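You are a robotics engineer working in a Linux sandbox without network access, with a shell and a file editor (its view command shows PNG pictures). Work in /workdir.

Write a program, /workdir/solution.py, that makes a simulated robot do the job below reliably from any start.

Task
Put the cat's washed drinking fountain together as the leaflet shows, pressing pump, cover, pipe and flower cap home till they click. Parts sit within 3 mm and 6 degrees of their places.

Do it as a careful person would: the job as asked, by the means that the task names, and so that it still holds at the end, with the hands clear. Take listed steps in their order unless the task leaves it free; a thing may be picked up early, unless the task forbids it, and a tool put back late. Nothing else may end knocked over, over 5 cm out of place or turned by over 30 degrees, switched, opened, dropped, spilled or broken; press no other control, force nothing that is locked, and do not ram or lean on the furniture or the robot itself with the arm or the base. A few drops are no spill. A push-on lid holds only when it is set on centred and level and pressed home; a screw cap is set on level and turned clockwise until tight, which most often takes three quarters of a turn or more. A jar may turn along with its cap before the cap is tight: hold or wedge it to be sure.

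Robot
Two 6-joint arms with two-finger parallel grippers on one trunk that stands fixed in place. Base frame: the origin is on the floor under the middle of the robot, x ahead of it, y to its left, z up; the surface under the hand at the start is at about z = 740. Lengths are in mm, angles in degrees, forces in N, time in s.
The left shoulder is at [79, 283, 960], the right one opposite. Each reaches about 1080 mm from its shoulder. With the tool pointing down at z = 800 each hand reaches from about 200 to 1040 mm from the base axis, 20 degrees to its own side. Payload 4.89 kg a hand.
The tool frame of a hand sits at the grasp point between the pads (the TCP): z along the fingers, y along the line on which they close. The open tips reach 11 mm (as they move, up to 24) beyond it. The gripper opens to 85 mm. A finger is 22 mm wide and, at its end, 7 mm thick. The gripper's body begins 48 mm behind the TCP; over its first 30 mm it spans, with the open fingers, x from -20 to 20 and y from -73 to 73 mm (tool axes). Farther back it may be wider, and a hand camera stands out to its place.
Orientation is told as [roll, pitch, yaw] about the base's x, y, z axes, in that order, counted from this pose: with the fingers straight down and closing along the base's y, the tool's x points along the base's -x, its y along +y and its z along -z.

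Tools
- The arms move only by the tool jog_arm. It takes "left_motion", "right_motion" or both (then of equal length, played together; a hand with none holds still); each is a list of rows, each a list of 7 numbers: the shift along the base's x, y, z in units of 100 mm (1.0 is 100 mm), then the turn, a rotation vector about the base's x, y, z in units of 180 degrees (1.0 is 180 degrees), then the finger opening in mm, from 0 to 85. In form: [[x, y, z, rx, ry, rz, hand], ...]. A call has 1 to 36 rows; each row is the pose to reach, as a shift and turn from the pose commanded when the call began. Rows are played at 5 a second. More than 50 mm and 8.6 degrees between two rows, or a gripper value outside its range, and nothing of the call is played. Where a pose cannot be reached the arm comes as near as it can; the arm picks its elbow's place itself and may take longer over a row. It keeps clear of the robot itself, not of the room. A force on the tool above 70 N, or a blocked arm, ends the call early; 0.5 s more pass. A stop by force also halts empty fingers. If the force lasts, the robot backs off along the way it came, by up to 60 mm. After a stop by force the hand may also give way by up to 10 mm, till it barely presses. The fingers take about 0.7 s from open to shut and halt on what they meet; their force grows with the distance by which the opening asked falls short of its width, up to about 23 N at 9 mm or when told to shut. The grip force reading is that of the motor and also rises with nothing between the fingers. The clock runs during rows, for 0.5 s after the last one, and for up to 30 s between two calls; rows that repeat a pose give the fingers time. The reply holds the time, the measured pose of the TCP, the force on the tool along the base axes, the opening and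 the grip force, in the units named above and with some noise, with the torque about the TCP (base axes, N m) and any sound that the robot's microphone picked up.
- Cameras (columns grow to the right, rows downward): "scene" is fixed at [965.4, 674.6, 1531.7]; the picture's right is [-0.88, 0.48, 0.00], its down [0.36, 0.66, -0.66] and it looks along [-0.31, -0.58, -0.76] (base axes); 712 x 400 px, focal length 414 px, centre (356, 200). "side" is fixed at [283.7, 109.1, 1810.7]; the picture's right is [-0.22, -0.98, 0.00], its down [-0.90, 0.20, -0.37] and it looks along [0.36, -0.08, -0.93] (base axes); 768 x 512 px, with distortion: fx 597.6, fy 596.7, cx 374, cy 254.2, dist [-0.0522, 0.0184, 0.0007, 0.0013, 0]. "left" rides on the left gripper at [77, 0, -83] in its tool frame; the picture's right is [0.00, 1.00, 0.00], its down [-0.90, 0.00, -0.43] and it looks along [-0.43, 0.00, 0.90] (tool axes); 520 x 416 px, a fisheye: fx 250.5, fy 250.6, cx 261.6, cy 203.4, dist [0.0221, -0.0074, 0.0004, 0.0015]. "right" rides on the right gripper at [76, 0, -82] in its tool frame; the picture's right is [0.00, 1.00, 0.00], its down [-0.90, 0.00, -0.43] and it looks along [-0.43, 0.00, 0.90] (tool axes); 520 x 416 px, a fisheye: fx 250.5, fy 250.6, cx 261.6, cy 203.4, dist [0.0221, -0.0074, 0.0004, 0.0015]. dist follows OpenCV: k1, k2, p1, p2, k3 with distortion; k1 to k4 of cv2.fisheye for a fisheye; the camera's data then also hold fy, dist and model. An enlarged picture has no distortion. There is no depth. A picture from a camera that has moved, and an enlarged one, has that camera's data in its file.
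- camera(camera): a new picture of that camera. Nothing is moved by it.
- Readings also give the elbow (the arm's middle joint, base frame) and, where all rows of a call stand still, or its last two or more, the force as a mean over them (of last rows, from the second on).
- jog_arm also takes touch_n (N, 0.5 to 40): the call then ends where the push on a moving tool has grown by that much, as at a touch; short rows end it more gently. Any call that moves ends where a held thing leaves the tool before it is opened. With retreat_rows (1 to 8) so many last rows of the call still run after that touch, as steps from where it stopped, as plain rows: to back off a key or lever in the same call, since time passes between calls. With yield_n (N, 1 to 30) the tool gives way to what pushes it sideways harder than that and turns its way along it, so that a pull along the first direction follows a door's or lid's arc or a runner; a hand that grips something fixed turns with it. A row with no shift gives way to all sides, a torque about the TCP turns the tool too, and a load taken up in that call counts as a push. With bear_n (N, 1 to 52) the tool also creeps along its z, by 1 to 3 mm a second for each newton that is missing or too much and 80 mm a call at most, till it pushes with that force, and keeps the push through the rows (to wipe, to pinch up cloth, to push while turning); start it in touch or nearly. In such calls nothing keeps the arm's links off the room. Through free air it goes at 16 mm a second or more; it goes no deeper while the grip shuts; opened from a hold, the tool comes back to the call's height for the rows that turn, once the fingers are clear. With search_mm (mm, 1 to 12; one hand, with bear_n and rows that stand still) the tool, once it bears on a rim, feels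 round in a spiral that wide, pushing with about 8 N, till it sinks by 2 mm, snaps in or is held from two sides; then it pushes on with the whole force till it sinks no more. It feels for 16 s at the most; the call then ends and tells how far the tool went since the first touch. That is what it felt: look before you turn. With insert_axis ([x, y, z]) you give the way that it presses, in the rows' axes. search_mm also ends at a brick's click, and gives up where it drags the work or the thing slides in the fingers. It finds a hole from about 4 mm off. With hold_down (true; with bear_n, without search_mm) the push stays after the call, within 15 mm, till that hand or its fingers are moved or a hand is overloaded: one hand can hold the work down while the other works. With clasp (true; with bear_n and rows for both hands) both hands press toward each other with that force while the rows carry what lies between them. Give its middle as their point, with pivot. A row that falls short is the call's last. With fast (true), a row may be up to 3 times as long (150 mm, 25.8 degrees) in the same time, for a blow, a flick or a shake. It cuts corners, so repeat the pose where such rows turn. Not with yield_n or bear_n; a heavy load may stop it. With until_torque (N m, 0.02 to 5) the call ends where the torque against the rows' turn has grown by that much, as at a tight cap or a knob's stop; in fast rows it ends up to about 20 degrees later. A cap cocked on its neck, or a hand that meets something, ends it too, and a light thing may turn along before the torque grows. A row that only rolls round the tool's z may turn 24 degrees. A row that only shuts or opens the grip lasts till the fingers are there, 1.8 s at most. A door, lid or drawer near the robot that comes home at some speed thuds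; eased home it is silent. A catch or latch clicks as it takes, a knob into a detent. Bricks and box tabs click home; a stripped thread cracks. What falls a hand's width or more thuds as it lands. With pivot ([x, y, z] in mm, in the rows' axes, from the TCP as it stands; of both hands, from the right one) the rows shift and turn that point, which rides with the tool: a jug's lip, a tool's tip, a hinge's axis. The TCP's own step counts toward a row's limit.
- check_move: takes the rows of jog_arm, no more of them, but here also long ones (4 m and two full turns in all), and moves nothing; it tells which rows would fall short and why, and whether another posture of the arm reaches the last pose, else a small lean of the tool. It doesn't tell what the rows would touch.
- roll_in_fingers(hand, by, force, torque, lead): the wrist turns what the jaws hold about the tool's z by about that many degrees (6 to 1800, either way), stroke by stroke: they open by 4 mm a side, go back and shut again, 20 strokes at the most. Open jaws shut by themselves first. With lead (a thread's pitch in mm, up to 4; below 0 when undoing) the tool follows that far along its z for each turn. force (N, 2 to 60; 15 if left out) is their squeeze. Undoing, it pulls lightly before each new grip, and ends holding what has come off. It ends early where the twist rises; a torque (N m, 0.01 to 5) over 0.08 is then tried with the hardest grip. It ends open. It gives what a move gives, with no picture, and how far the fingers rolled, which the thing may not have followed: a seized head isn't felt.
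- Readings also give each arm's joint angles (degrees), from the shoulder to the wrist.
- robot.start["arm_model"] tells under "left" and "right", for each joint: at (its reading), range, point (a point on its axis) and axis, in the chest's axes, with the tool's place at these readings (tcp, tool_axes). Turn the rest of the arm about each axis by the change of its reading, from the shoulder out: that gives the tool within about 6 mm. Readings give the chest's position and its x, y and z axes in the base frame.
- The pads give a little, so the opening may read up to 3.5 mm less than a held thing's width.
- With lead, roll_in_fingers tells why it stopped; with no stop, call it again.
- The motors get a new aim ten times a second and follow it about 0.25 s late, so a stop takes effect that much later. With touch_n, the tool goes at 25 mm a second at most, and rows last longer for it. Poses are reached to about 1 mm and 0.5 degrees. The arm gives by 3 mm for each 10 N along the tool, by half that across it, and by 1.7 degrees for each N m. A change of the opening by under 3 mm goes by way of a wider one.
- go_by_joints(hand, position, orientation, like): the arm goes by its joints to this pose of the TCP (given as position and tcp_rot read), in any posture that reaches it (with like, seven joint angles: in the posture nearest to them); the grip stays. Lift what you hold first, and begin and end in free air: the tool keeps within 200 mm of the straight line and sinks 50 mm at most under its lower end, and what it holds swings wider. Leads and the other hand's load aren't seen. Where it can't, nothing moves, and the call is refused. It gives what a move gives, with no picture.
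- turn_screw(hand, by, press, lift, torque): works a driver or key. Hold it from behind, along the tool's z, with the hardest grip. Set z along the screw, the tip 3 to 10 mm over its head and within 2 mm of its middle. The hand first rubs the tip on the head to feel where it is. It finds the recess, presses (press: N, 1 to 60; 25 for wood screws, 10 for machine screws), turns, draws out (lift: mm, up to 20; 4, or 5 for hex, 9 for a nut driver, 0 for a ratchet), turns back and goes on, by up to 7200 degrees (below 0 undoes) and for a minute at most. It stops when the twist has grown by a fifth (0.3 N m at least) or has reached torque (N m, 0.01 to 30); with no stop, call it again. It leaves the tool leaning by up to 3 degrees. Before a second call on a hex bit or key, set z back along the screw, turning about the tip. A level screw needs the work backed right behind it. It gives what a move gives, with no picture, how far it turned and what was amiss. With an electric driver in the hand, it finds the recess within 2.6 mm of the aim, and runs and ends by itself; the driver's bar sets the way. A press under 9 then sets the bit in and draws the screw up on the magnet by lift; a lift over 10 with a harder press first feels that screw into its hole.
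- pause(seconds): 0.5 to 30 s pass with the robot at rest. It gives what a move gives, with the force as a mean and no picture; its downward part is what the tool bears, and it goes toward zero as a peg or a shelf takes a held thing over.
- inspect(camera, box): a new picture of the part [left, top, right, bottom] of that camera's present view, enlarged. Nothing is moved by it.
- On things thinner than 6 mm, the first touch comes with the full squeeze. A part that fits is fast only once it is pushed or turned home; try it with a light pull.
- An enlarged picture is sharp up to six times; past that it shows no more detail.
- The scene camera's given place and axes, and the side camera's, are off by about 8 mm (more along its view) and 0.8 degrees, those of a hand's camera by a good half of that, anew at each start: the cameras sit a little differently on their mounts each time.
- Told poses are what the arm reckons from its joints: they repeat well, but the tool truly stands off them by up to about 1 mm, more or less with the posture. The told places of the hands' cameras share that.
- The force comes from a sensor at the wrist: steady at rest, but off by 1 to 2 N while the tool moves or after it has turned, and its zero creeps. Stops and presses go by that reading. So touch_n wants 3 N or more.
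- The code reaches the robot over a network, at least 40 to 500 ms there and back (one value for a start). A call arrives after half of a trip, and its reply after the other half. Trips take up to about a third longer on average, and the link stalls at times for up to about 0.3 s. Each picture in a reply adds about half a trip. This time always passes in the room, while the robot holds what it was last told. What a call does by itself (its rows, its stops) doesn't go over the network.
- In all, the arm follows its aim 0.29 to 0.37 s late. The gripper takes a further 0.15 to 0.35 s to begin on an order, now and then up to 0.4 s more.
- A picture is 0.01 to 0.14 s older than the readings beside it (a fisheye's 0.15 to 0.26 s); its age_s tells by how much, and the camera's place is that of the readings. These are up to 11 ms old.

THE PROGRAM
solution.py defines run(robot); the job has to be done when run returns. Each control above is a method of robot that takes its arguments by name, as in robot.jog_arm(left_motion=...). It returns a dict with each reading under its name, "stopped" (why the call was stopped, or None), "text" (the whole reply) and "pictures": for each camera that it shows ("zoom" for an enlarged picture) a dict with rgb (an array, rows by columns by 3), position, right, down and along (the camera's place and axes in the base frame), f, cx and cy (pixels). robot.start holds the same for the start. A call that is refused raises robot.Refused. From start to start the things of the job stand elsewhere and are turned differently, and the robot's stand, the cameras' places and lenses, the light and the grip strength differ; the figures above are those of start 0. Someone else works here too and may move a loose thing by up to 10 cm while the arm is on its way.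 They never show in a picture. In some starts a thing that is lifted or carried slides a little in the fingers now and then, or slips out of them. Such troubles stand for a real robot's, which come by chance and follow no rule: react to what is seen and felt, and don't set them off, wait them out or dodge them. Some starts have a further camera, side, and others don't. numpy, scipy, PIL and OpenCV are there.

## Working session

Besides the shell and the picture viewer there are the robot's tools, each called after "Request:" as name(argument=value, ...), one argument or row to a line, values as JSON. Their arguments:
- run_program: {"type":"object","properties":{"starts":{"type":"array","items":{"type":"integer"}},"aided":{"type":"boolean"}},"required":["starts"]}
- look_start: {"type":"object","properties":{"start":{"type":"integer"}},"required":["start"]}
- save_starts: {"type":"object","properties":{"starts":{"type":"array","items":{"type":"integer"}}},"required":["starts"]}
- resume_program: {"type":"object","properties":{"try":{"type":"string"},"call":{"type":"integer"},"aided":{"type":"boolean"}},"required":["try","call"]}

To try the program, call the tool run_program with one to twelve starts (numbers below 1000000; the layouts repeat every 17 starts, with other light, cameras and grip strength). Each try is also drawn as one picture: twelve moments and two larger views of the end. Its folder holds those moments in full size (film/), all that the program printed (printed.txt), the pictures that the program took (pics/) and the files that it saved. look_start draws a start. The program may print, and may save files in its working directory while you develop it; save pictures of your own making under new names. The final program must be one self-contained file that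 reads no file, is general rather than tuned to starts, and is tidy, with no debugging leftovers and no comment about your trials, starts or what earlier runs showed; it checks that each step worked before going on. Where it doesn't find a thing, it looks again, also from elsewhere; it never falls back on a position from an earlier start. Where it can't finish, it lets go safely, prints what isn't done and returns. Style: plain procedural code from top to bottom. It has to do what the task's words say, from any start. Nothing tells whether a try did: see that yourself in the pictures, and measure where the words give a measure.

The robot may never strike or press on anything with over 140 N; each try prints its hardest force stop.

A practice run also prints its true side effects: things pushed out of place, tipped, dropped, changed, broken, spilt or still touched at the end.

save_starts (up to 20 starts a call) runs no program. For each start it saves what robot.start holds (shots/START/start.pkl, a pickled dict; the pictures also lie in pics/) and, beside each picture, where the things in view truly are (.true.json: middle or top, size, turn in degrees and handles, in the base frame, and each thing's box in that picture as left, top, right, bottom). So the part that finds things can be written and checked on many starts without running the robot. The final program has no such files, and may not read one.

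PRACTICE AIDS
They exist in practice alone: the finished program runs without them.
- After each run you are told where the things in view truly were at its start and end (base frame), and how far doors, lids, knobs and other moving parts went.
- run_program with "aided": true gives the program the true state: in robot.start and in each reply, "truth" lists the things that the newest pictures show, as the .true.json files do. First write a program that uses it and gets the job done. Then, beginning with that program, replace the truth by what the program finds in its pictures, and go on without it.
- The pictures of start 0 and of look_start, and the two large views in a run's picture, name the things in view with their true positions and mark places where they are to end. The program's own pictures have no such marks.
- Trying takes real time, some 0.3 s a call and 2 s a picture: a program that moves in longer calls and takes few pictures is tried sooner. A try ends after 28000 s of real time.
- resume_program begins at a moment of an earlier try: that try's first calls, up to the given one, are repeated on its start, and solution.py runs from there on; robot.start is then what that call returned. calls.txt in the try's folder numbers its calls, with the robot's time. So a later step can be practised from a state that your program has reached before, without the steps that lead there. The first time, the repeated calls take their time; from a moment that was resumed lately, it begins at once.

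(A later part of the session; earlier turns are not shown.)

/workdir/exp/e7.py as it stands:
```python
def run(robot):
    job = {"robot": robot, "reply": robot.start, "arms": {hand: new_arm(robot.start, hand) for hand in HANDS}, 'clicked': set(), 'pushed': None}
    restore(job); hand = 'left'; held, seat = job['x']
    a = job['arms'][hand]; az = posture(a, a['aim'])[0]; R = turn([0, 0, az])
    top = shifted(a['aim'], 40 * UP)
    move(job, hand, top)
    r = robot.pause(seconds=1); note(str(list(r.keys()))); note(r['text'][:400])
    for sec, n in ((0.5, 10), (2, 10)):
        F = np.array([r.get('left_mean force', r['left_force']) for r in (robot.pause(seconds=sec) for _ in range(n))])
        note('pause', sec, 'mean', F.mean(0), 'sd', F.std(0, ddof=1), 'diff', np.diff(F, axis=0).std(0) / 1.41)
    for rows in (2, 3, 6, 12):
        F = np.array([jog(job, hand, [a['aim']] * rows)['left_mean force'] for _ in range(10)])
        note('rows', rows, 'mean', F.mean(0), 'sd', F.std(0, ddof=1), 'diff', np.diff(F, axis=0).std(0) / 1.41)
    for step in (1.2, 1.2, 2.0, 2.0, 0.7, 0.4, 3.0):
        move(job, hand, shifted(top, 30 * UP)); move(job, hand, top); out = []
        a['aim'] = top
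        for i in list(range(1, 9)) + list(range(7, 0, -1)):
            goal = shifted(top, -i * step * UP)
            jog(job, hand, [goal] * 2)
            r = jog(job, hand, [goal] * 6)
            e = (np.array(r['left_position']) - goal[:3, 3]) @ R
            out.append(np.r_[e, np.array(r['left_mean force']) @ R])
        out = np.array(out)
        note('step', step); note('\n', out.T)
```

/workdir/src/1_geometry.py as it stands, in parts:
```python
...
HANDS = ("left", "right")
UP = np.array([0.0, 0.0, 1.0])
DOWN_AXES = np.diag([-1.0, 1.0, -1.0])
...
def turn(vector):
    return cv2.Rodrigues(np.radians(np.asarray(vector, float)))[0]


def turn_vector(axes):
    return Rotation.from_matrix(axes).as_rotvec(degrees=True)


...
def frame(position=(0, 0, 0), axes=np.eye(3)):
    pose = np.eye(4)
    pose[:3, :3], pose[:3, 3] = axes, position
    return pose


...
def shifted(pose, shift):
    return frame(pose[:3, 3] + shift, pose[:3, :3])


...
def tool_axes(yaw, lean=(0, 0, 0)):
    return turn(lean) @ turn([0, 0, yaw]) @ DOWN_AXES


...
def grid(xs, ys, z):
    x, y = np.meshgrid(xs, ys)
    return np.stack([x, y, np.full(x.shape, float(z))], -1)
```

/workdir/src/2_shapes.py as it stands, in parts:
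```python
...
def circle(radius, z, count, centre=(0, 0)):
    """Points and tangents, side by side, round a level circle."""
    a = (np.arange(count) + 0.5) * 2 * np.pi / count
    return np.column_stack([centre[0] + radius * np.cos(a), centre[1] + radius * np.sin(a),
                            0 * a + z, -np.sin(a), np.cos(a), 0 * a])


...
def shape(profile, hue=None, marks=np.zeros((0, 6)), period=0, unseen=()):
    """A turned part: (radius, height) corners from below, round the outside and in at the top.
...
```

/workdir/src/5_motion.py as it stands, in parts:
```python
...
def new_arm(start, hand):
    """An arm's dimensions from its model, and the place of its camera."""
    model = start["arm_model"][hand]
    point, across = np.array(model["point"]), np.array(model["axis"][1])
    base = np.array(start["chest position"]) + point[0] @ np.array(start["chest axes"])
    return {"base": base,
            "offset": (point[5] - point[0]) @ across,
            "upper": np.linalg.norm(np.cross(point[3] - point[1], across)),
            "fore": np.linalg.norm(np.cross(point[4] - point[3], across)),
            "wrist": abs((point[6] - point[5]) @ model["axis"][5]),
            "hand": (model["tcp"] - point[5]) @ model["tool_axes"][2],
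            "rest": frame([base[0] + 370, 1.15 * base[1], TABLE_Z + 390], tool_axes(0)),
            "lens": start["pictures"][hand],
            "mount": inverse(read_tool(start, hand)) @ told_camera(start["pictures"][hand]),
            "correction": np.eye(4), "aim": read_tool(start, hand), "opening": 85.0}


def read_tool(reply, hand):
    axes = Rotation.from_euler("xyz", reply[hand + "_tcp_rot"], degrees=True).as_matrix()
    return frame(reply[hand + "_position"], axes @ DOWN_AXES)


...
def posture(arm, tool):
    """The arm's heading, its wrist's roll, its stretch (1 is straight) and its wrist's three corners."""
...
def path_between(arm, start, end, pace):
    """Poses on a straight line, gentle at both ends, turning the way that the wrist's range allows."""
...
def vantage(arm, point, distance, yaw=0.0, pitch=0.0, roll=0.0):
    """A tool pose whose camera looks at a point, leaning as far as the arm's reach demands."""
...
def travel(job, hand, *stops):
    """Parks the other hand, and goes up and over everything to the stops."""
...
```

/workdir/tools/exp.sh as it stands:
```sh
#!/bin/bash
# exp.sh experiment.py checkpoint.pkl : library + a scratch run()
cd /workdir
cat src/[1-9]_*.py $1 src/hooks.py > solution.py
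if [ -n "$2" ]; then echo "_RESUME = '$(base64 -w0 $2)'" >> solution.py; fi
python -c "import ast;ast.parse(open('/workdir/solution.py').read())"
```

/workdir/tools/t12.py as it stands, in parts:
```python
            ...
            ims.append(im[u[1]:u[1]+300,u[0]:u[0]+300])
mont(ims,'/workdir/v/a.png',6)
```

Request:
run_program(
  starts=[15,5],
  aided=true,
)

```text
start 15: the program ran to its end; ended at 156 s after 122 calls; force stops 0; side effects: none; picture: runs/032_start15/film.png
truly, at the start (base frame, mm): pump impeller middle [542.0, 85.0, 765.0], turned -172.0 degrees; foam sleeve middle [395.0, -76.0, 767.0], turned 27.0 degrees; filter tray middle [805.0, 39.0, 761.0], turned -143.0 degrees; carbon filter pod middle [845.0, 324.0, 747.0], turned -100.0 degrees; carbon filter pod middle [471.0, 52.0, 754.0], turned 131.0 degrees; carbon filter pod middle [250.0, -231.0, 759.0], turned 53.0 degrees; fountain lid middle [506.0, -237.0, 765.0], turned -135.0 degrees; leaf collar middle [781.0, 242.0, 759.0], turned 150.0 degrees; petal ring middle [400.0, -371.0, 759.0], turned 178.0 degrees; pump motor middle [694.0, 123.0, 765.0], turned -135.0 degrees; pump cover middle [501.0, -18.0, 765.0], turned -138.0 degrees; riser pipe middle [362.0, -154.0, 794.0], turned -135.0 degrees; flower cap middle [592.0, 66.0, 760.0], turned 26.0 degrees; fountain bowl middle [648.0, -90.0, 788.0], turned -135.0 degrees; fountain parts board middle [612.0, -53.0, 754.0], turned -135.0 degrees; cat fountain leaflet middle [885.0, -184.0, 873.0], turned -135.0 degrees
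truly, at the end (base frame, mm): pump impeller middle [542.0, 85.0, 765.0], turned -172.0 degrees; foam sleeve middle [395.0, -76.0, 767.0], turned 27.0 degrees; filter tray middle [805.0, 39.0, 761.0], turned -143.0 degrees; carbon filter pod middle [845.0, 324.0, 747.0], turned -100.0 degrees; carbon filter pod middle [471.0, 52.0, 754.0], turned 131.0 degrees; carbon filter pod middle [250.0, -231.0, 759.0], turned 53.0 degrees; fountain lid middle [506.0, -237.0, 765.0], turned -135.0 degrees; leaf collar middle [781.0, 242.0, 759.0], turned 150.0 degrees; petal ring middle [400.0, -371.0, 759.0], turned 178.0 degrees; pump motor middle [694.0, 123.0, 765.0], turned -135.0 degrees; pump cover middle [501.0, -18.0, 765.0], turned -138.0 degrees; riser pipe middle [362.0, -154.0, 794.0], turned -135.0 degrees; flower cap middle [592.0, 66.0, 760.0], turned 26.0 degrees; fountain bowl middle [648.0, -90.0, 788.0], turned -135.0 degrees; fountain parts board middle [612.0, -53.0, 754.0], turned -135.0 degrees; cat fountain leaflet middle [885.0, -184.0, 873.0], turned -135.0 degrees
sim 156.3 cpu 0 calls 122

start 5: the program ran to its end; ended at 144 s after 122 calls; force stops 0; side effects: none; picture: runs/032_start5/film.png
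truly, at the start (base frame, mm): pump impeller middle [672.0, 105.0, 753.0], turned -154.0 degrees; foam sleeve middle [635.0, 18.0, 767.0], turned -52.0 degrees; filter tray middle [835.0, -12.0, 761.0], turned 53.0 degrees; carbon filter pod middle [904.0, 221.0, 758.0], turned -160.0 degrees; carbon filter pod middle [965.0, 78.0, 759.0], turned -53.0 degrees; carbon filter pod middle [344.0, -325.0, 759.0], turned -24.0 degrees; fountain lid middle [607.0, -332.0, 765.0], turned 132.0 degrees; leaf collar middle [1010.0, 174.0, 747.0], turned 93.0 degrees; petal ring middle [474.0, -430.0, 759.0], turned 51.0 degrees; pump motor middle [576.0, -64.0, 765.0], turned -112.0 degrees; pump cover middle [489.0, -66.0, 753.0], turned 66.0 degrees; riser pipe middle [433.0, -225.0, 794.0], turned -135.0 degrees; flower cap middle [527.0, -190.0, 760.0], turned -8.0 degrees; fountain bowl middle [719.0, -161.0, 788.0], turned -135.0 degrees; cat fountain leaflet middle [895.0, -369.0, 873.0], turned -127.0 degrees; fountain parts board middle [682.0, -124.0, 754.0], turned -135.0 degrees
truly, at the end (base frame, mm): pump impeller middle [672.0, 105.0, 753.0], turned -154.0 degrees; foam sleeve middle [635.0, 18.0, 767.0], turned -52.0 degrees; filter tray middle [835.0, -12.0, 761.0], turned 53.0 degrees; carbon filter pod middle [904.0, 221.0, 758.0], turned -160.0 degrees; carbon filter pod middle [965.0, 78.0, 759.0], turned -53.0 degrees; carbon filter pod middle [344.0, -325.0, 759.0], turned -24.0 degrees; fountain lid middle [607.0, -332.0, 765.0], turned 132.0 degrees; leaf collar middle [1010.0, 174.0, 747.0], turned 93.0 degrees; petal ring middle [474.0, -430.0, 759.0], turned 51.0 degrees; pump motor middle [576.0, -64.0, 765.0], turned -112.0 degrees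; pump cover middle [489.0, -66.0, 753.0], turned 66.0 degrees; riser pipe middle [433.0, -225.0, 794.0], turned -135.0 degrees; flower cap middle [527.0, -190.0, 760.0], turned -8.0 degrees; fountain parts board middle [682.0, -124.0, 754.0], turned -135.0 degrees; fountain bowl middle [719.0, -161.0, 788.0], turned -135.0 degrees
sim 143.7 cpu 0 calls 122
```

```bash
cd /workdir; cat > tools/t18.py <<'EOF'
exec(open('/workdir/tools/core.py').read())
import matplotlib; matplotlib.use('Agg'); import matplotlib.pyplot as plt
fig,ax=plt.subplots(5,2,figsize=(18,14))
for c,s in enumerate(sys.argv[1:]):
    az,D=pickle.load(open(f'/workdir/runs/{s}/data.pkl','rb')); R=turn([0,0,az])
    e=np.array([(np.array(r['left_position'])-g[:3,3])@R for _,_,g,r in D])
    ro=np.array([turn_vector(read_tool(r,'left')[:3,:3]@g[:3,:3].T)@R for _,_,g,r in D])
    ch=np.array([r['chest position'] for *_,r in D])-[0,0,960]
    ot=np.array([r['right_position'] for *_,r in D]); ot-=ot.mean(0)
    F=np.array([r['left_mean force'] for *_,r in D])@R
    for a,v,n in zip(ax[:,c],(e,ro,ch,ot,F),('err','rot','chest','other','F')): a.plot(v,'.-'); a.set_title(n); a.grid()
    ax[0,c].plot([-0.1*st*i-1 for st,i,*_ in D],'k')
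plt.tight_layout(); plt.savefig('/workdir/v/a.png',dpi=80)
EOF
python tools/t18.py 032_start15 032_start5
```

```text
Traceback (most recent call last):
  File "/workdir/tools/t18.py", line 2, in <module>
    import matplotlib; matplotlib.use('Agg'); import matplotlib.pyplot as plt
    ^^^^^^^^^^^^^^^^^
ModuleNotFoundError: No module named 'matplotlib'
```

```bash
cd /workdir; cat > tools/plot.py <<'EOF'
import numpy as np, cv2
COL=[(200,80,0),(0,140,255),(0,160,0),(0,0,0),(160,0,160),(0,0,220)]
def panel(series,title='',W=760,H=220,x=None,lines=True):
    v=np.array(series,float); v=v[:,None] if v.ndim==1 else v
    im=np.full((H,W,3),255,np.uint8); lo,hi=np.nanmin(v),np.nanmax(v); pad=(hi-lo)*.06+1e-6; lo-=pad; hi+=pad
    x=np.arange(len(v)) if x is None else np.array(x,float); x0,x1=x.min(),x.max()+1e-9
    X=lambda a:int(45+(a-x0)/(x1-x0)*(W-55)); Y=lambda a:int(H-14-(a-lo)/(hi-lo)*(H-26))
    def ticks(a,b,n):
        s=10**np.floor(np.log10((b-a)/n)); s*=next(k for k in (1,2,5,10) if (b-a)/(s*k)<=n*1.5); return np.arange(np.ceil(a/s),b/s)*s
    for t in ticks(lo,hi,5): cv2.line(im,(45,Y(t)),(W,Y(t)),(215,215,215) if abs(t)>1e-9 else (120,120,120),1); cv2.putText(im,'%.3g'%t,(0,Y(t)+4),0,.4,(0,0,0),1)
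    for t in ticks(x0,x1,10): cv2.line(im,(X(t),0),(X(t),H-14),(230,230,230),1); cv2.putText(im,'%.4g'%t,(X(t)-8,H-2),0,.4,(0,0,0),1)
    for k in range(v.shape[1]):
        p=np.array([(X(a),Y(b)) for a,b in zip(x,v[:,k]) if np.isfinite(b)])
        if lines: cv2.polylines(im,[p],False,COL[k%6],1,cv2.LINE_AA)
        for q in p: cv2.circle(im,tuple(map(int,q)),2,COL[k%6],-1)
    cv2.putText(im,title,(50,12),0,.5,(0,0,200),1); return im
def sheet(cols,out='/workdir/v/a.png'): cv2.imwrite(out,np.hstack([np.vstack(c) for c in cols]))
EOF
cat > tools/t18.py <<'EOF'
exec(open('/workdir/tools/core.py').read())
from plot import *
cols=[]
for c,s in enumerate(sys.argv[1:]):
    az,D=pickle.load(open(f'/workdir/runs/{s}/data.pkl','rb')); R=turn([0,0,az])
    e=np.array([(np.array(r['left_position'])-g[:3,3])@R for _,_,g,r in D])
    ro=np.array([turn_vector(read_tool(r,'left')[:3,:3]@g[:3,:3].T)@R for _,_,g,r in D])
    ch=np.array([r['chest position'] for *_,r in D])-[0,0,960]
    ot=np.array([r['right_position'] for *_,r in D]); ot-=ot.mean(0)
    F=np.array([r['left_mean force'] for *_,r in D])@R
    e=np.c_[e,[-0.1*st*i-1 for st,i,*_ in D]]
    cols.append([panel(v,n) for v,n in zip((e,ro,ch,ot,F),('err','rot','chest','other','F'))])
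sheet(cols)
EOF
python tools/t18.py 032_start15 032_start5
```

```text
Traceback (most recent call last):
  File "/workdir/tools/t18.py", line 10, in <module>
    F=np.array([r['left_mean force'] for *_,r in D])@R
                ~^^^^^^^^^^^^^^^^^^^
KeyError: 'left_mean force'
```

View /workdir/v/a.png

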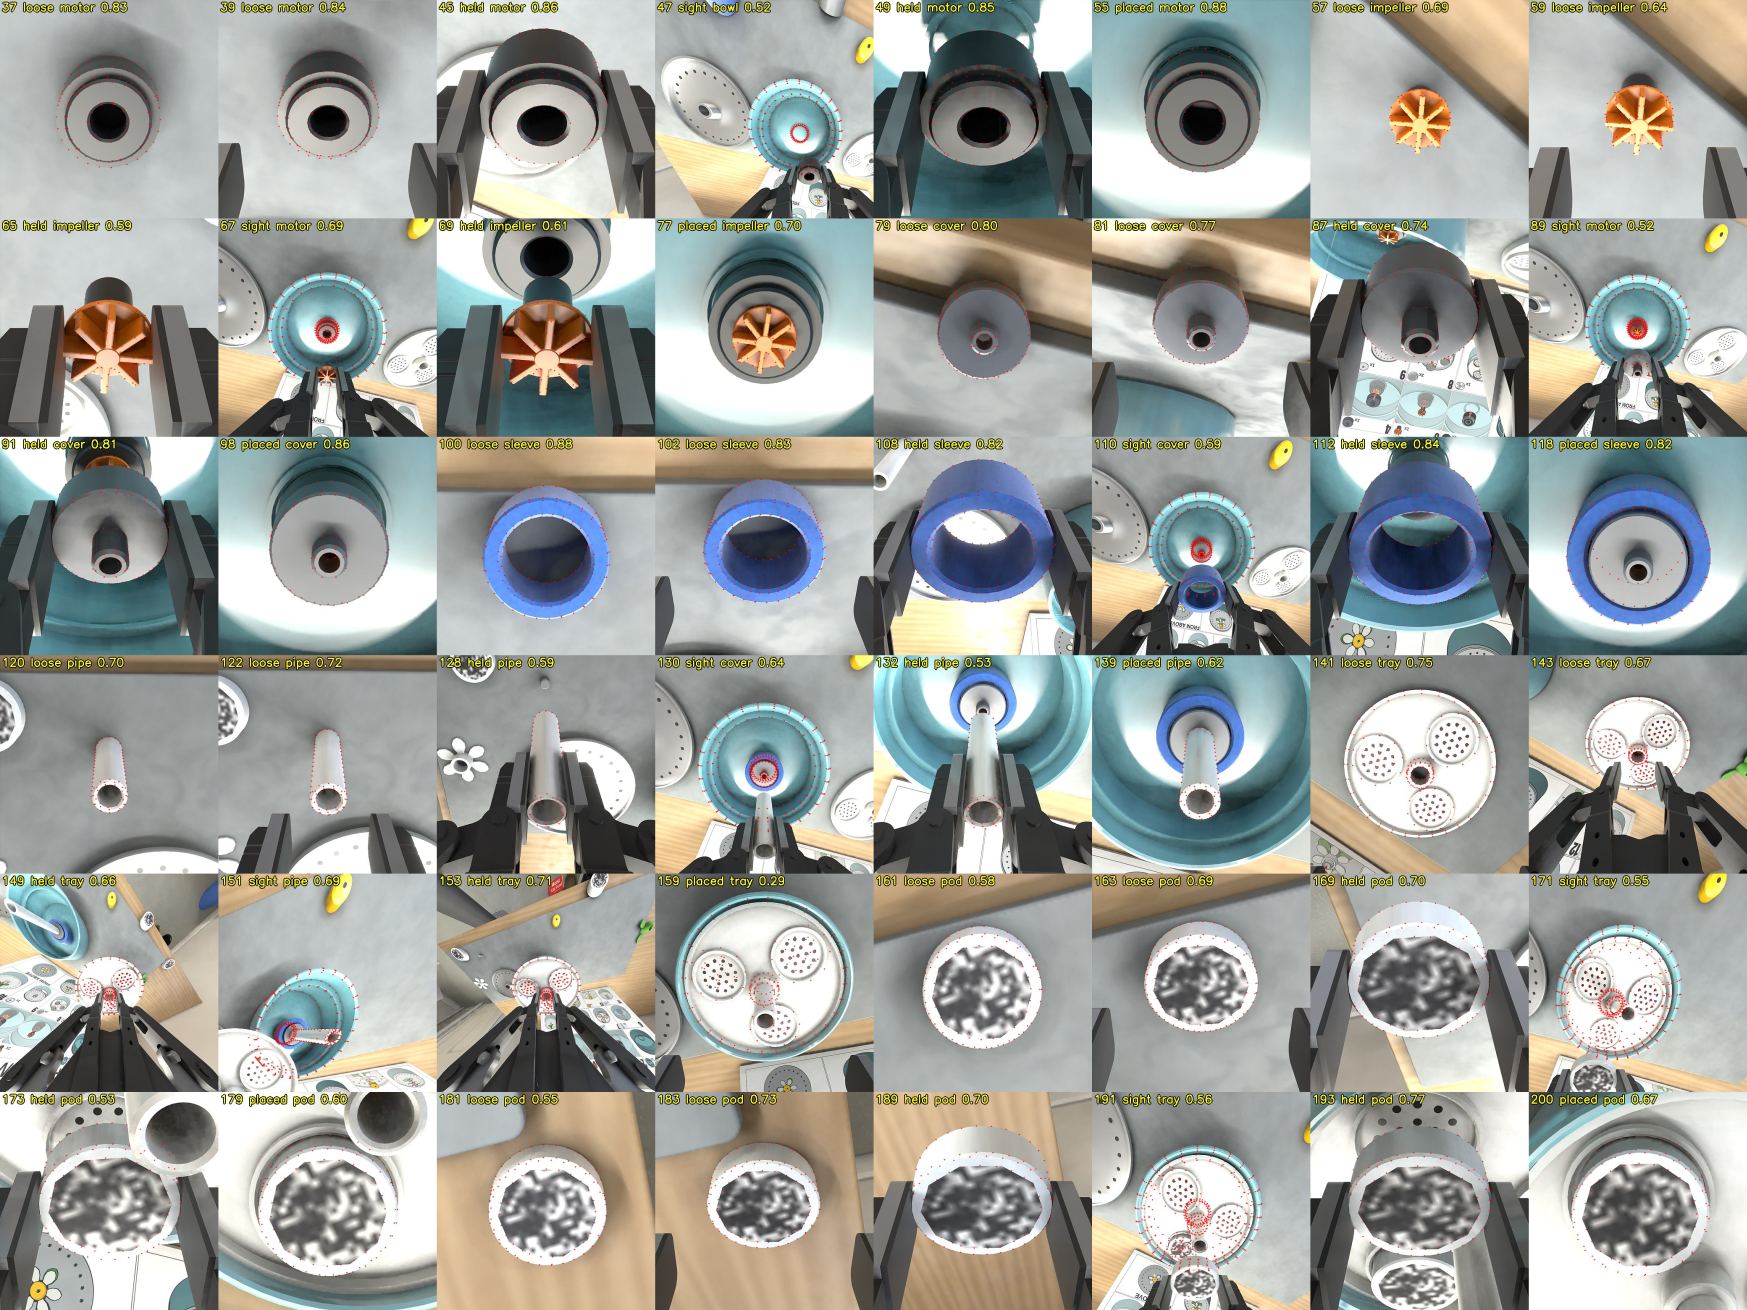

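```bash
cd /workdir; sed -i "s/r\['left_mean force'\]/r['left_force']/" tools/t18.py; python tools/t18.py 032_start15 032_start5
```

```text
(no output)
```

View /workdir/v/a.png

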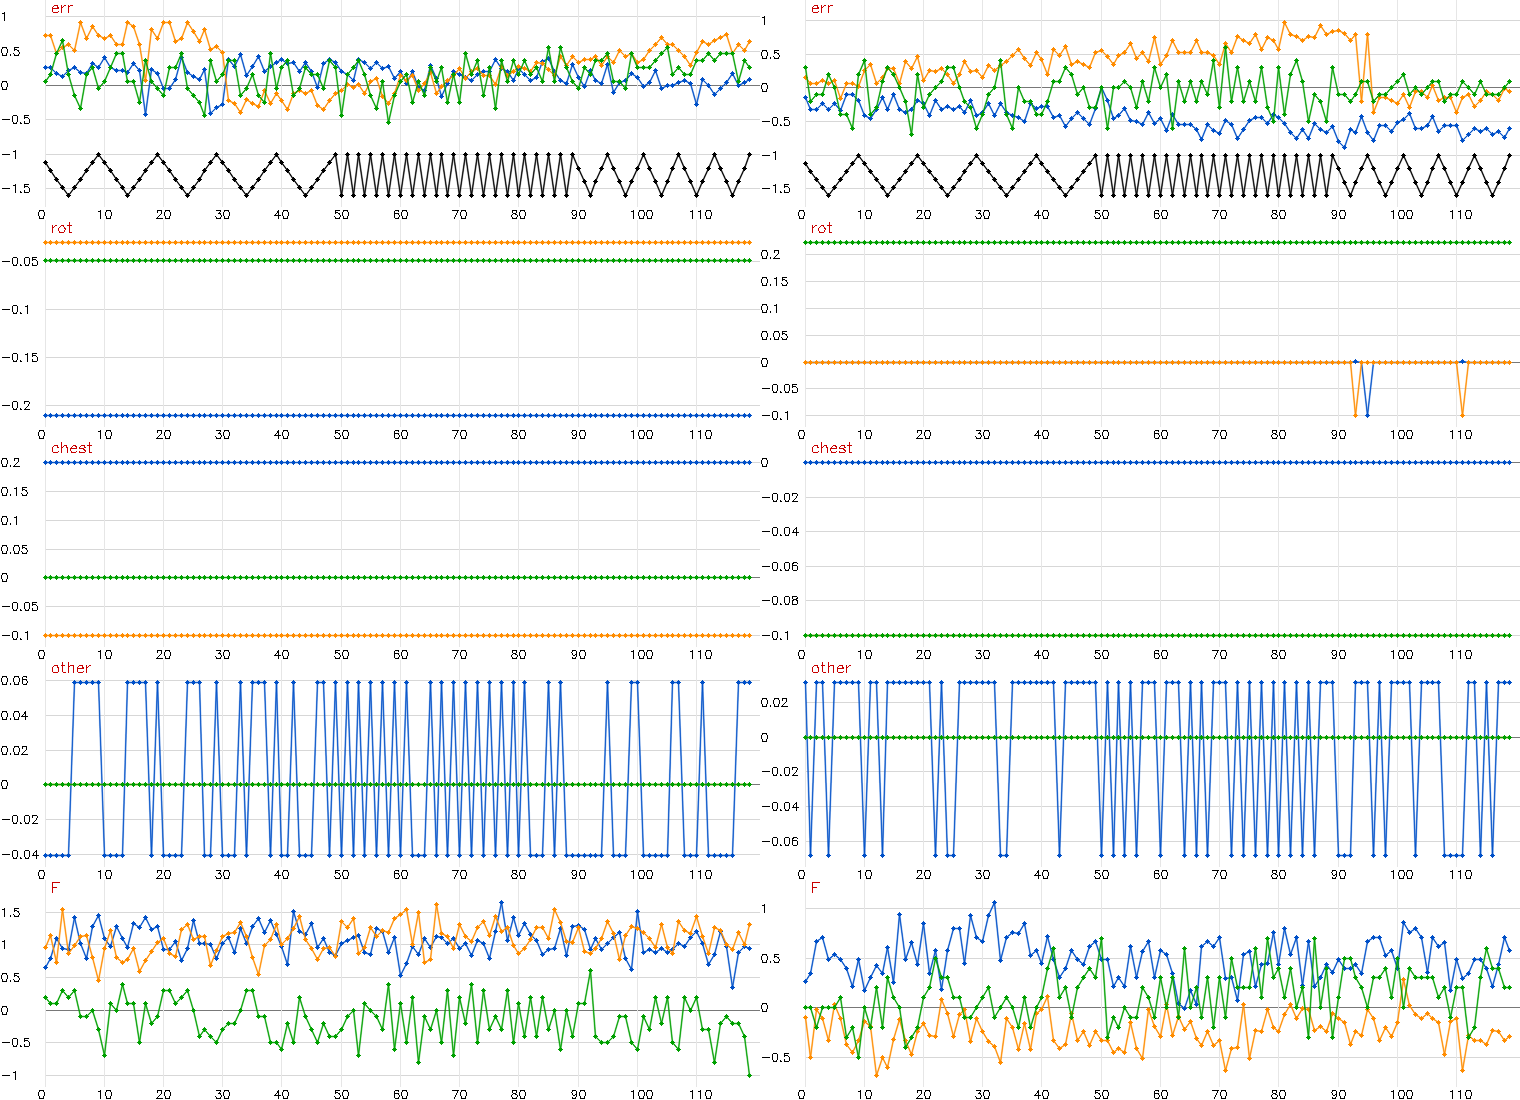

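```bash
cd /workdir; cat > exp/e9.py <<'EOF'

def run(robot):
    job = {"robot": robot, "reply": robot.start, "arms": {hand: new_arm(robot.start, hand) for hand in HANDS}, 'clicked': set(), 'pushed': None}
    hand = 'left'; a = job['arms'][hand]
    spot = np.array([650.0, 0, 960]); az = posture(a, frame(spot, DOWN_AXES))[0]; R = turn([0, 0, az])
    cmd = [a['aim']]; data = []
    def go(poses, tag):
        rows = [[float(v) for v in (*(p[:3, 3] - cmd[0][:3, 3]) / 100, *turn_vector(p[:3, :3] @ cmd[0][:3, :3].T) / 180, 85)] for p in poses]
        r = robot.jog_arm(left_motion=rows); cmd[0] = poses[-1]
        data.append((tag, 0, cmd[0], {k: v for k, v in r.items() if k not in ('pictures', 'truth')}))
    top = frame(spot, tool_axes(az))
    go(path_between(a, cmd[0], top, 40) + [top], 0)
    for i in range(20): go([shifted(top, -2 * (i % 2) * UP)] * 2, 1)
    for i in range(40): top = shifted(top, R @ [0, 0.1, 0]); go([shifted(top, -2 * (i % 2) * UP)] * 2, 2)
    for i in range(40): top = shifted(top, R @ [0.1, 0, 0]); go([shifted(top, -2 * (i % 2) * UP)] * 2, 3)
    for i in range(20): go([shifted(top, -30 * (i % 2) * UP)] * 2, 4)
    for i in range(20): go([shifted(top, R @ [0, 30 * (i % 2), 0])] * 2, 5)
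    for i in range(20):
        go([shifted(top, -2 * (i % 2) * UP)] * 2, 6); robot.pause(seconds=3)
    for i in range(20): go([shifted(top, -2 * (j % 2) * UP) for j in range(10) for _ in range(2)], 7)
    pickle.dump((az, data), open('data.pkl', 'wb'))
EOF
tools/exp.sh exp/e9.py
cat > tools/t18.py <<'EOF'
exec(open('/workdir/tools/core.py').read())
from plot import *
cols=[]
for c,s in enumerate(sys.argv[1:]):
    az,D=pickle.load(open(f'/workdir/runs/{s}/data.pkl','rb')); R=turn([0,0,az])
    e=np.array([(np.array(r['left_position'])-g[:3,3]) for _,_,g,r in D])
    ro=np.array([turn_vector(read_tool(r,'left')[:3,:3]@g[:3,:3].T)@R for _,_,g,r in D])
    F=np.array([r['left_force'] for *_,r in D])@R
    el=np.array([r['left_elbow'] for *_,r in D])@R; el-=el[0]; el=np.clip(el,-3,3)
    cols.append([panel(v,n) for v,n in zip((np.c_[e@R,[-0.1*st-1 for st,i,*_ in D]],e[:,:2],ro,el,F),('err','base err','rot','elbow','F'))])
sheet(cols)
EOF
```

```text
(no output)
```

Request:
run_program(
  starts=[15,5],
  aided=true,
)

```text
start 15: the program ran to its end; ended at 374 s after 201 calls; force stops 0; side effects: none; picture: runs/033_start15/film.png
truly, at the start (base frame, mm): pump impeller middle [542.0, 85.0, 765.0], turned -172.0 degrees; foam sleeve middle [395.0, -76.0, 767.0], turned 27.0 degrees; filter tray middle [805.0, 39.0, 761.0], turned -143.0 degrees; carbon filter pod middle [845.0, 324.0, 747.0], turned -100.0 degrees; carbon filter pod middle [471.0, 52.0, 754.0], turned 131.0 degrees; carbon filter pod middle [250.0, -231.0, 759.0], turned 53.0 degrees; fountain lid middle [506.0, -237.0, 765.0], turned -135.0 degrees; leaf collar middle [781.0, 242.0, 759.0], turned 150.0 degrees; petal ring middle [400.0, -371.0, 759.0], turned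 178.0 degrees; pump motor middle [694.0, 123.0, 765.0], turned -135.0 degrees; pump cover middle [501.0, -18.0, 765.0], turned -138.0 degrees; riser pipe middle [362.0, -154.0, 794.0], turned -135.0 degrees; flower cap middle [592.0, 66.0, 760.0], turned 26.0 degrees; fountain bowl middle [648.0, -90.0, 788.0], turned -135.0 degrees; fountain parts board middle [612.0, -53.0, 754.0], turned -135.0 degrees; cat fountain leaflet middle [885.0, -184.0, 873.0], turned -135.0 degrees
truly, at the end (base frame, mm): pump impeller middle [542.0, 85.0, 765.0], turned -172.0 degrees; foam sleeve middle [395.0, -76.0, 767.0], turned 27.0 degrees; filter tray middle [805.0, 39.0, 761.0], turned -143.0 degrees; carbon filter pod middle [845.0, 324.0, 747.0], turned -100.0 degrees; carbon filter pod middle [471.0, 52.0, 754.0], turned 131.0 degrees; carbon filter pod middle [250.0, -231.0, 759.0], turned 53.0 degrees; fountain lid middle [506.0, -237.0, 765.0], turned -135.0 degrees; leaf collar middle [781.0, 242.0, 759.0], turned 150.0 degrees; petal ring middle [400.0, -371.0, 759.0], turned 178.0 degrees; pump motor middle [694.0, 123.0, 765.0], turned -135.0 degrees; pump cover middle [501.0, -18.0, 765.0], turned -138.0 degrees; riser pipe middle [362.0, -154.0, 794.0], turned -135.0 degrees; flower cap middle [592.0, 66.0, 760.0], turned 26.0 degrees; fountain bowl middle [648.0, -90.0, 788.0], turned -135.0 degrees; fountain parts board middle [612.0, -53.0, 754.0], turned -135.0 degrees; cat fountain leaflet middle [885.0, -184.0, 873.0], turned -135.0 degrees
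sim 373.6 cpu 1 calls 201

start 5: the program ran to its end; ended at 355 s after 201 calls; force stops 0; side effects: none; picture: runs/033_start5/film.png
truly, at the start (base frame, mm): pump impeller middle [672.0, 105.0, 753.0], turned -154.0 degrees; foam sleeve middle [635.0, 18.0, 767.0], turned -52.0 degrees; filter tray middle [835.0, -12.0, 761.0], turned 53.0 degrees; carbon filter pod middle [904.0, 221.0, 758.0], turned -160.0 degrees; carbon filter pod middle [965.0, 78.0, 759.0], turned -53.0 degrees; carbon filter pod middle [344.0, -325.0, 759.0], turned -24.0 degrees; fountain lid middle [607.0, -332.0, 765.0], turned 132.0 degrees; leaf collar middle [1010.0, 174.0, 747.0], turned 93.0 degrees; petal ring middle [474.0, -430.0, 759.0], turned 51.0 degrees; pump motor middle [576.0, -64.0, 765.0], turned -112.0 degrees; pump cover middle [489.0, -66.0, 753.0], turned 66.0 degrees; riser pipe middle [433.0, -225.0, 794.0], turned -135.0 degrees; flower cap middle [527.0, -190.0, 760.0], turned -8.0 degrees; fountain bowl middle [719.0, -161.0, 788.0], turned -135.0 degrees; cat fountain leaflet middle [895.0, -369.0, 873.0], turned -127.0 degrees; fountain parts board middle [682.0, -124.0, 754.0], turned -135.0 degrees
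truly, at the end (base frame, mm): pump impeller middle [672.0, 105.0, 753.0], turned -154.0 degrees; foam sleeve middle [635.0, 18.0, 767.0], turned -52.0 degrees; filter tray middle [835.0, -12.0, 761.0], turned 53.0 degrees; carbon filter pod middle [904.0, 221.0, 758.0], turned -160.0 degrees; carbon filter pod middle [965.0, 78.0, 759.0], turned -53.0 degrees; carbon filter pod middle [344.0, -325.0, 759.0], turned -24.0 degrees; fountain lid middle [607.0, -332.0, 765.0], turned 132.0 degrees; leaf collar middle [1010.0, 174.0, 747.0], turned 93.0 degrees; petal ring middle [474.0, -430.0, 759.0], turned 51.0 degrees; pump motor middle [576.0, -64.0, 765.0], turned -112.0 degrees; pump cover middle [489.0, -66.0, 753.0], turned 66.0 degrees; riser pipe middle [433.0, -225.0, 794.0], turned -135.0 degrees; flower cap middle [527.0, -190.0, 760.0], turned -8.0 degrees; fountain parts board middle [682.0, -124.0, 754.0], turned -135.0 degrees; fountain bowl middle [719.0, -161.0, 788.0], turned -135.0 degrees; cat fountain leaflet middle [895.0, -369.0, 873.0], turned -127.0 degrees
sim 355.3 cpu 1 calls 201
```

```bash
cd /workdir; python tools/t18.py 033_start15 033_start5
```

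```text
(no output)
```

View /workdir/v/a.png

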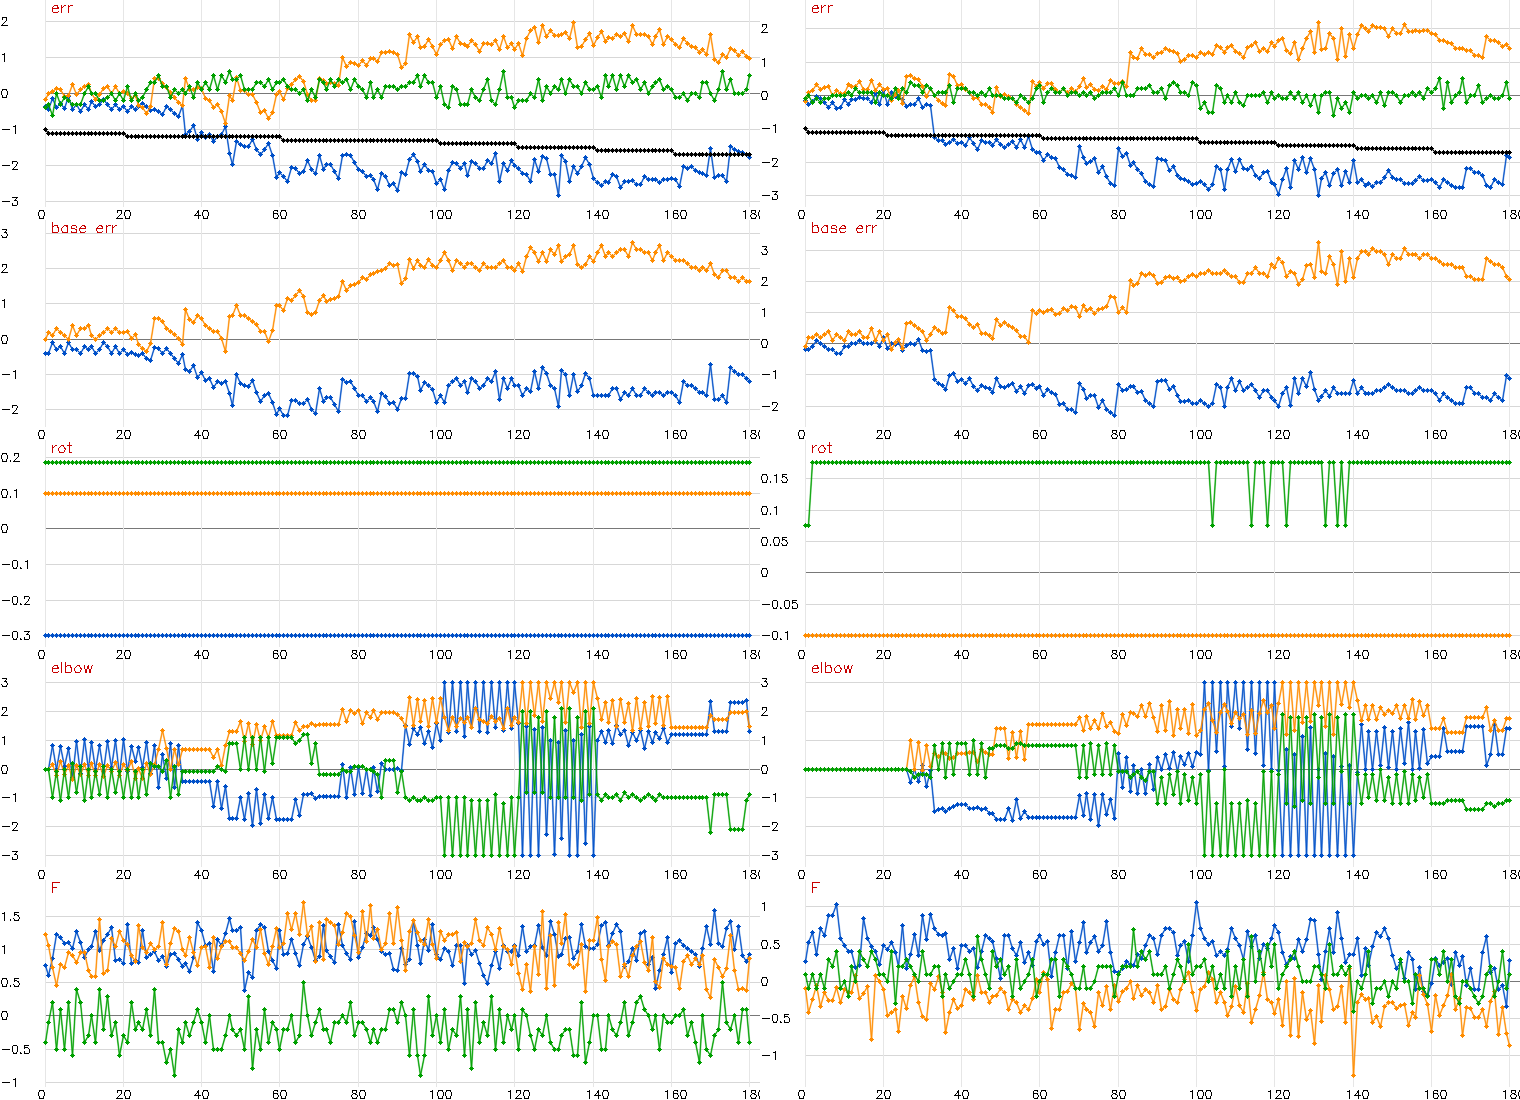

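```bash
cd /workdir
cat > exp/e10.py <<'EOF'

def run(robot):
    job = {"robot": robot, "reply": robot.start, "arms": {hand: new_arm(robot.start, hand) for hand in HANDS}, 'clicked': set(), 'pushed': None}
    hand = 'left'; a = job['arms'][hand]
    spot = np.array([t for t in robot.start['truth'] if 'tray' in t['name']][0]['centre'])
    travel(job, hand, vantage(a, spot + [0, 30, 0], 170))
    data = []
    def go(step, tag, rot=(0, 0, 0)):
        r = robot.jog_arm(left_motion=[[float(v) for v in (*np.array(step) / 100, *np.array(rot) / 180, 85)]] * 3)
        p = robot.inspect(camera=hand, box=[215, 120, 305, 210])['pictures']['zoom']
        data.append((tag, step, rot, {k: v for k, v in r.items() if k not in ('pictures', 'truth')}, p))
    go([0, 0, 0], 0)
    for i in range(14): go([0.2, 0, 0], 1)
    for i in range(8): go([-0.2, 0, 0], 1)
    for i in range(10): go([0, 0.2, 0], 2)
    for i in range(6): go([0, 0, -1.2], 3)
    for i in range(6): go([0, 0, 1.2], 3)
    for i in range(6): go([0, 0, 30 * (1 - 2 * (i % 2))], 4)
    for rot in (0.06, 0.06, 0.06, 0.1, 0.1, 0.25, 0.25): go([0, 0, 0], 5, (0, 0, rot))
    pickle.dump(data, open('data.pkl', 'wb'))
EOF
tools/exp.sh exp/e10.py
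```

```text
(no output)
```

Request:
run_program(
  starts=[15],
  aided=true,
)

```text
start 15: the program ran to its end; ended at 108 s after 118 calls; force stops 0; side effects: none; picture: runs/034_start15/film.png
truly, at the start (base frame, mm): pump impeller middle [542.0, 85.0, 765.0], turned -172.0 degrees; foam sleeve middle [395.0, -76.0, 767.0], turned 27.0 degrees; filter tray middle [805.0, 39.0, 761.0], turned -143.0 degrees; carbon filter pod middle [845.0, 324.0, 747.0], turned -100.0 degrees; carbon filter pod middle [471.0, 52.0, 754.0], turned 131.0 degrees; carbon filter pod middle [250.0, -231.0, 759.0], turned 53.0 degrees; fountain lid middle [506.0, -237.0, 765.0], turned -135.0 degrees; leaf collar middle [781.0, 242.0, 759.0], turned 150.0 degrees; petal ring middle [400.0, -371.0, 759.0], turned 178.0 degrees; pump motor middle [694.0, 123.0, 765.0], turned -135.0 degrees; pump cover middle [501.0, -18.0, 765.0], turned -138.0 degrees; riser pipe middle [362.0, -154.0, 794.0], turned -135.0 degrees; flower cap middle [592.0, 66.0, 760.0], turned 26.0 degrees; fountain bowl middle [648.0, -90.0, 788.0], turned -135.0 degrees; fountain parts board middle [612.0, -53.0, 754.0], turned -135.0 degrees; cat fountain leaflet middle [885.0, -184.0, 873.0], turned -135.0 degrees
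truly, at the end (base frame, mm): pump impeller middle [542.0, 85.0, 765.0], turned -172.0 degrees; foam sleeve middle [395.0, -76.0, 767.0], turned 27.0 degrees; filter tray middle [805.0, 39.0, 761.0], turned -143.0 degrees; carbon filter pod middle [845.0, 324.0, 747.0], turned -100.0 degrees; carbon filter pod middle [471.0, 52.0, 754.0], turned 131.0 degrees; carbon filter pod middle [250.0, -231.0, 759.0], turned 53.0 degrees; fountain lid middle [506.0, -237.0, 765.0], turned -135.0 degrees; leaf collar middle [781.0, 242.0, 759.0], turned 150.0 degrees; petal ring middle [400.0, -371.0, 759.0], turned 178.0 degrees; pump motor middle [694.0, 123.0, 765.0], turned -135.0 degrees; pump cover middle [501.0, -18.0, 765.0], turned -138.0 degrees; riser pipe middle [362.0, -154.0, 794.0], turned -135.0 degrees; flower cap middle [592.0, 66.0, 760.0], turned 26.0 degrees; cat fountain leaflet middle [885.0, -184.0, 873.0], turned -135.0 degrees; fountain bowl middle [648.0, -90.0, 788.0], turned -135.0 degrees; fountain parts board middle [612.0, -53.0, 754.0], turned -135.0 degrees
sim 107.6 cpu 1 calls 118
```

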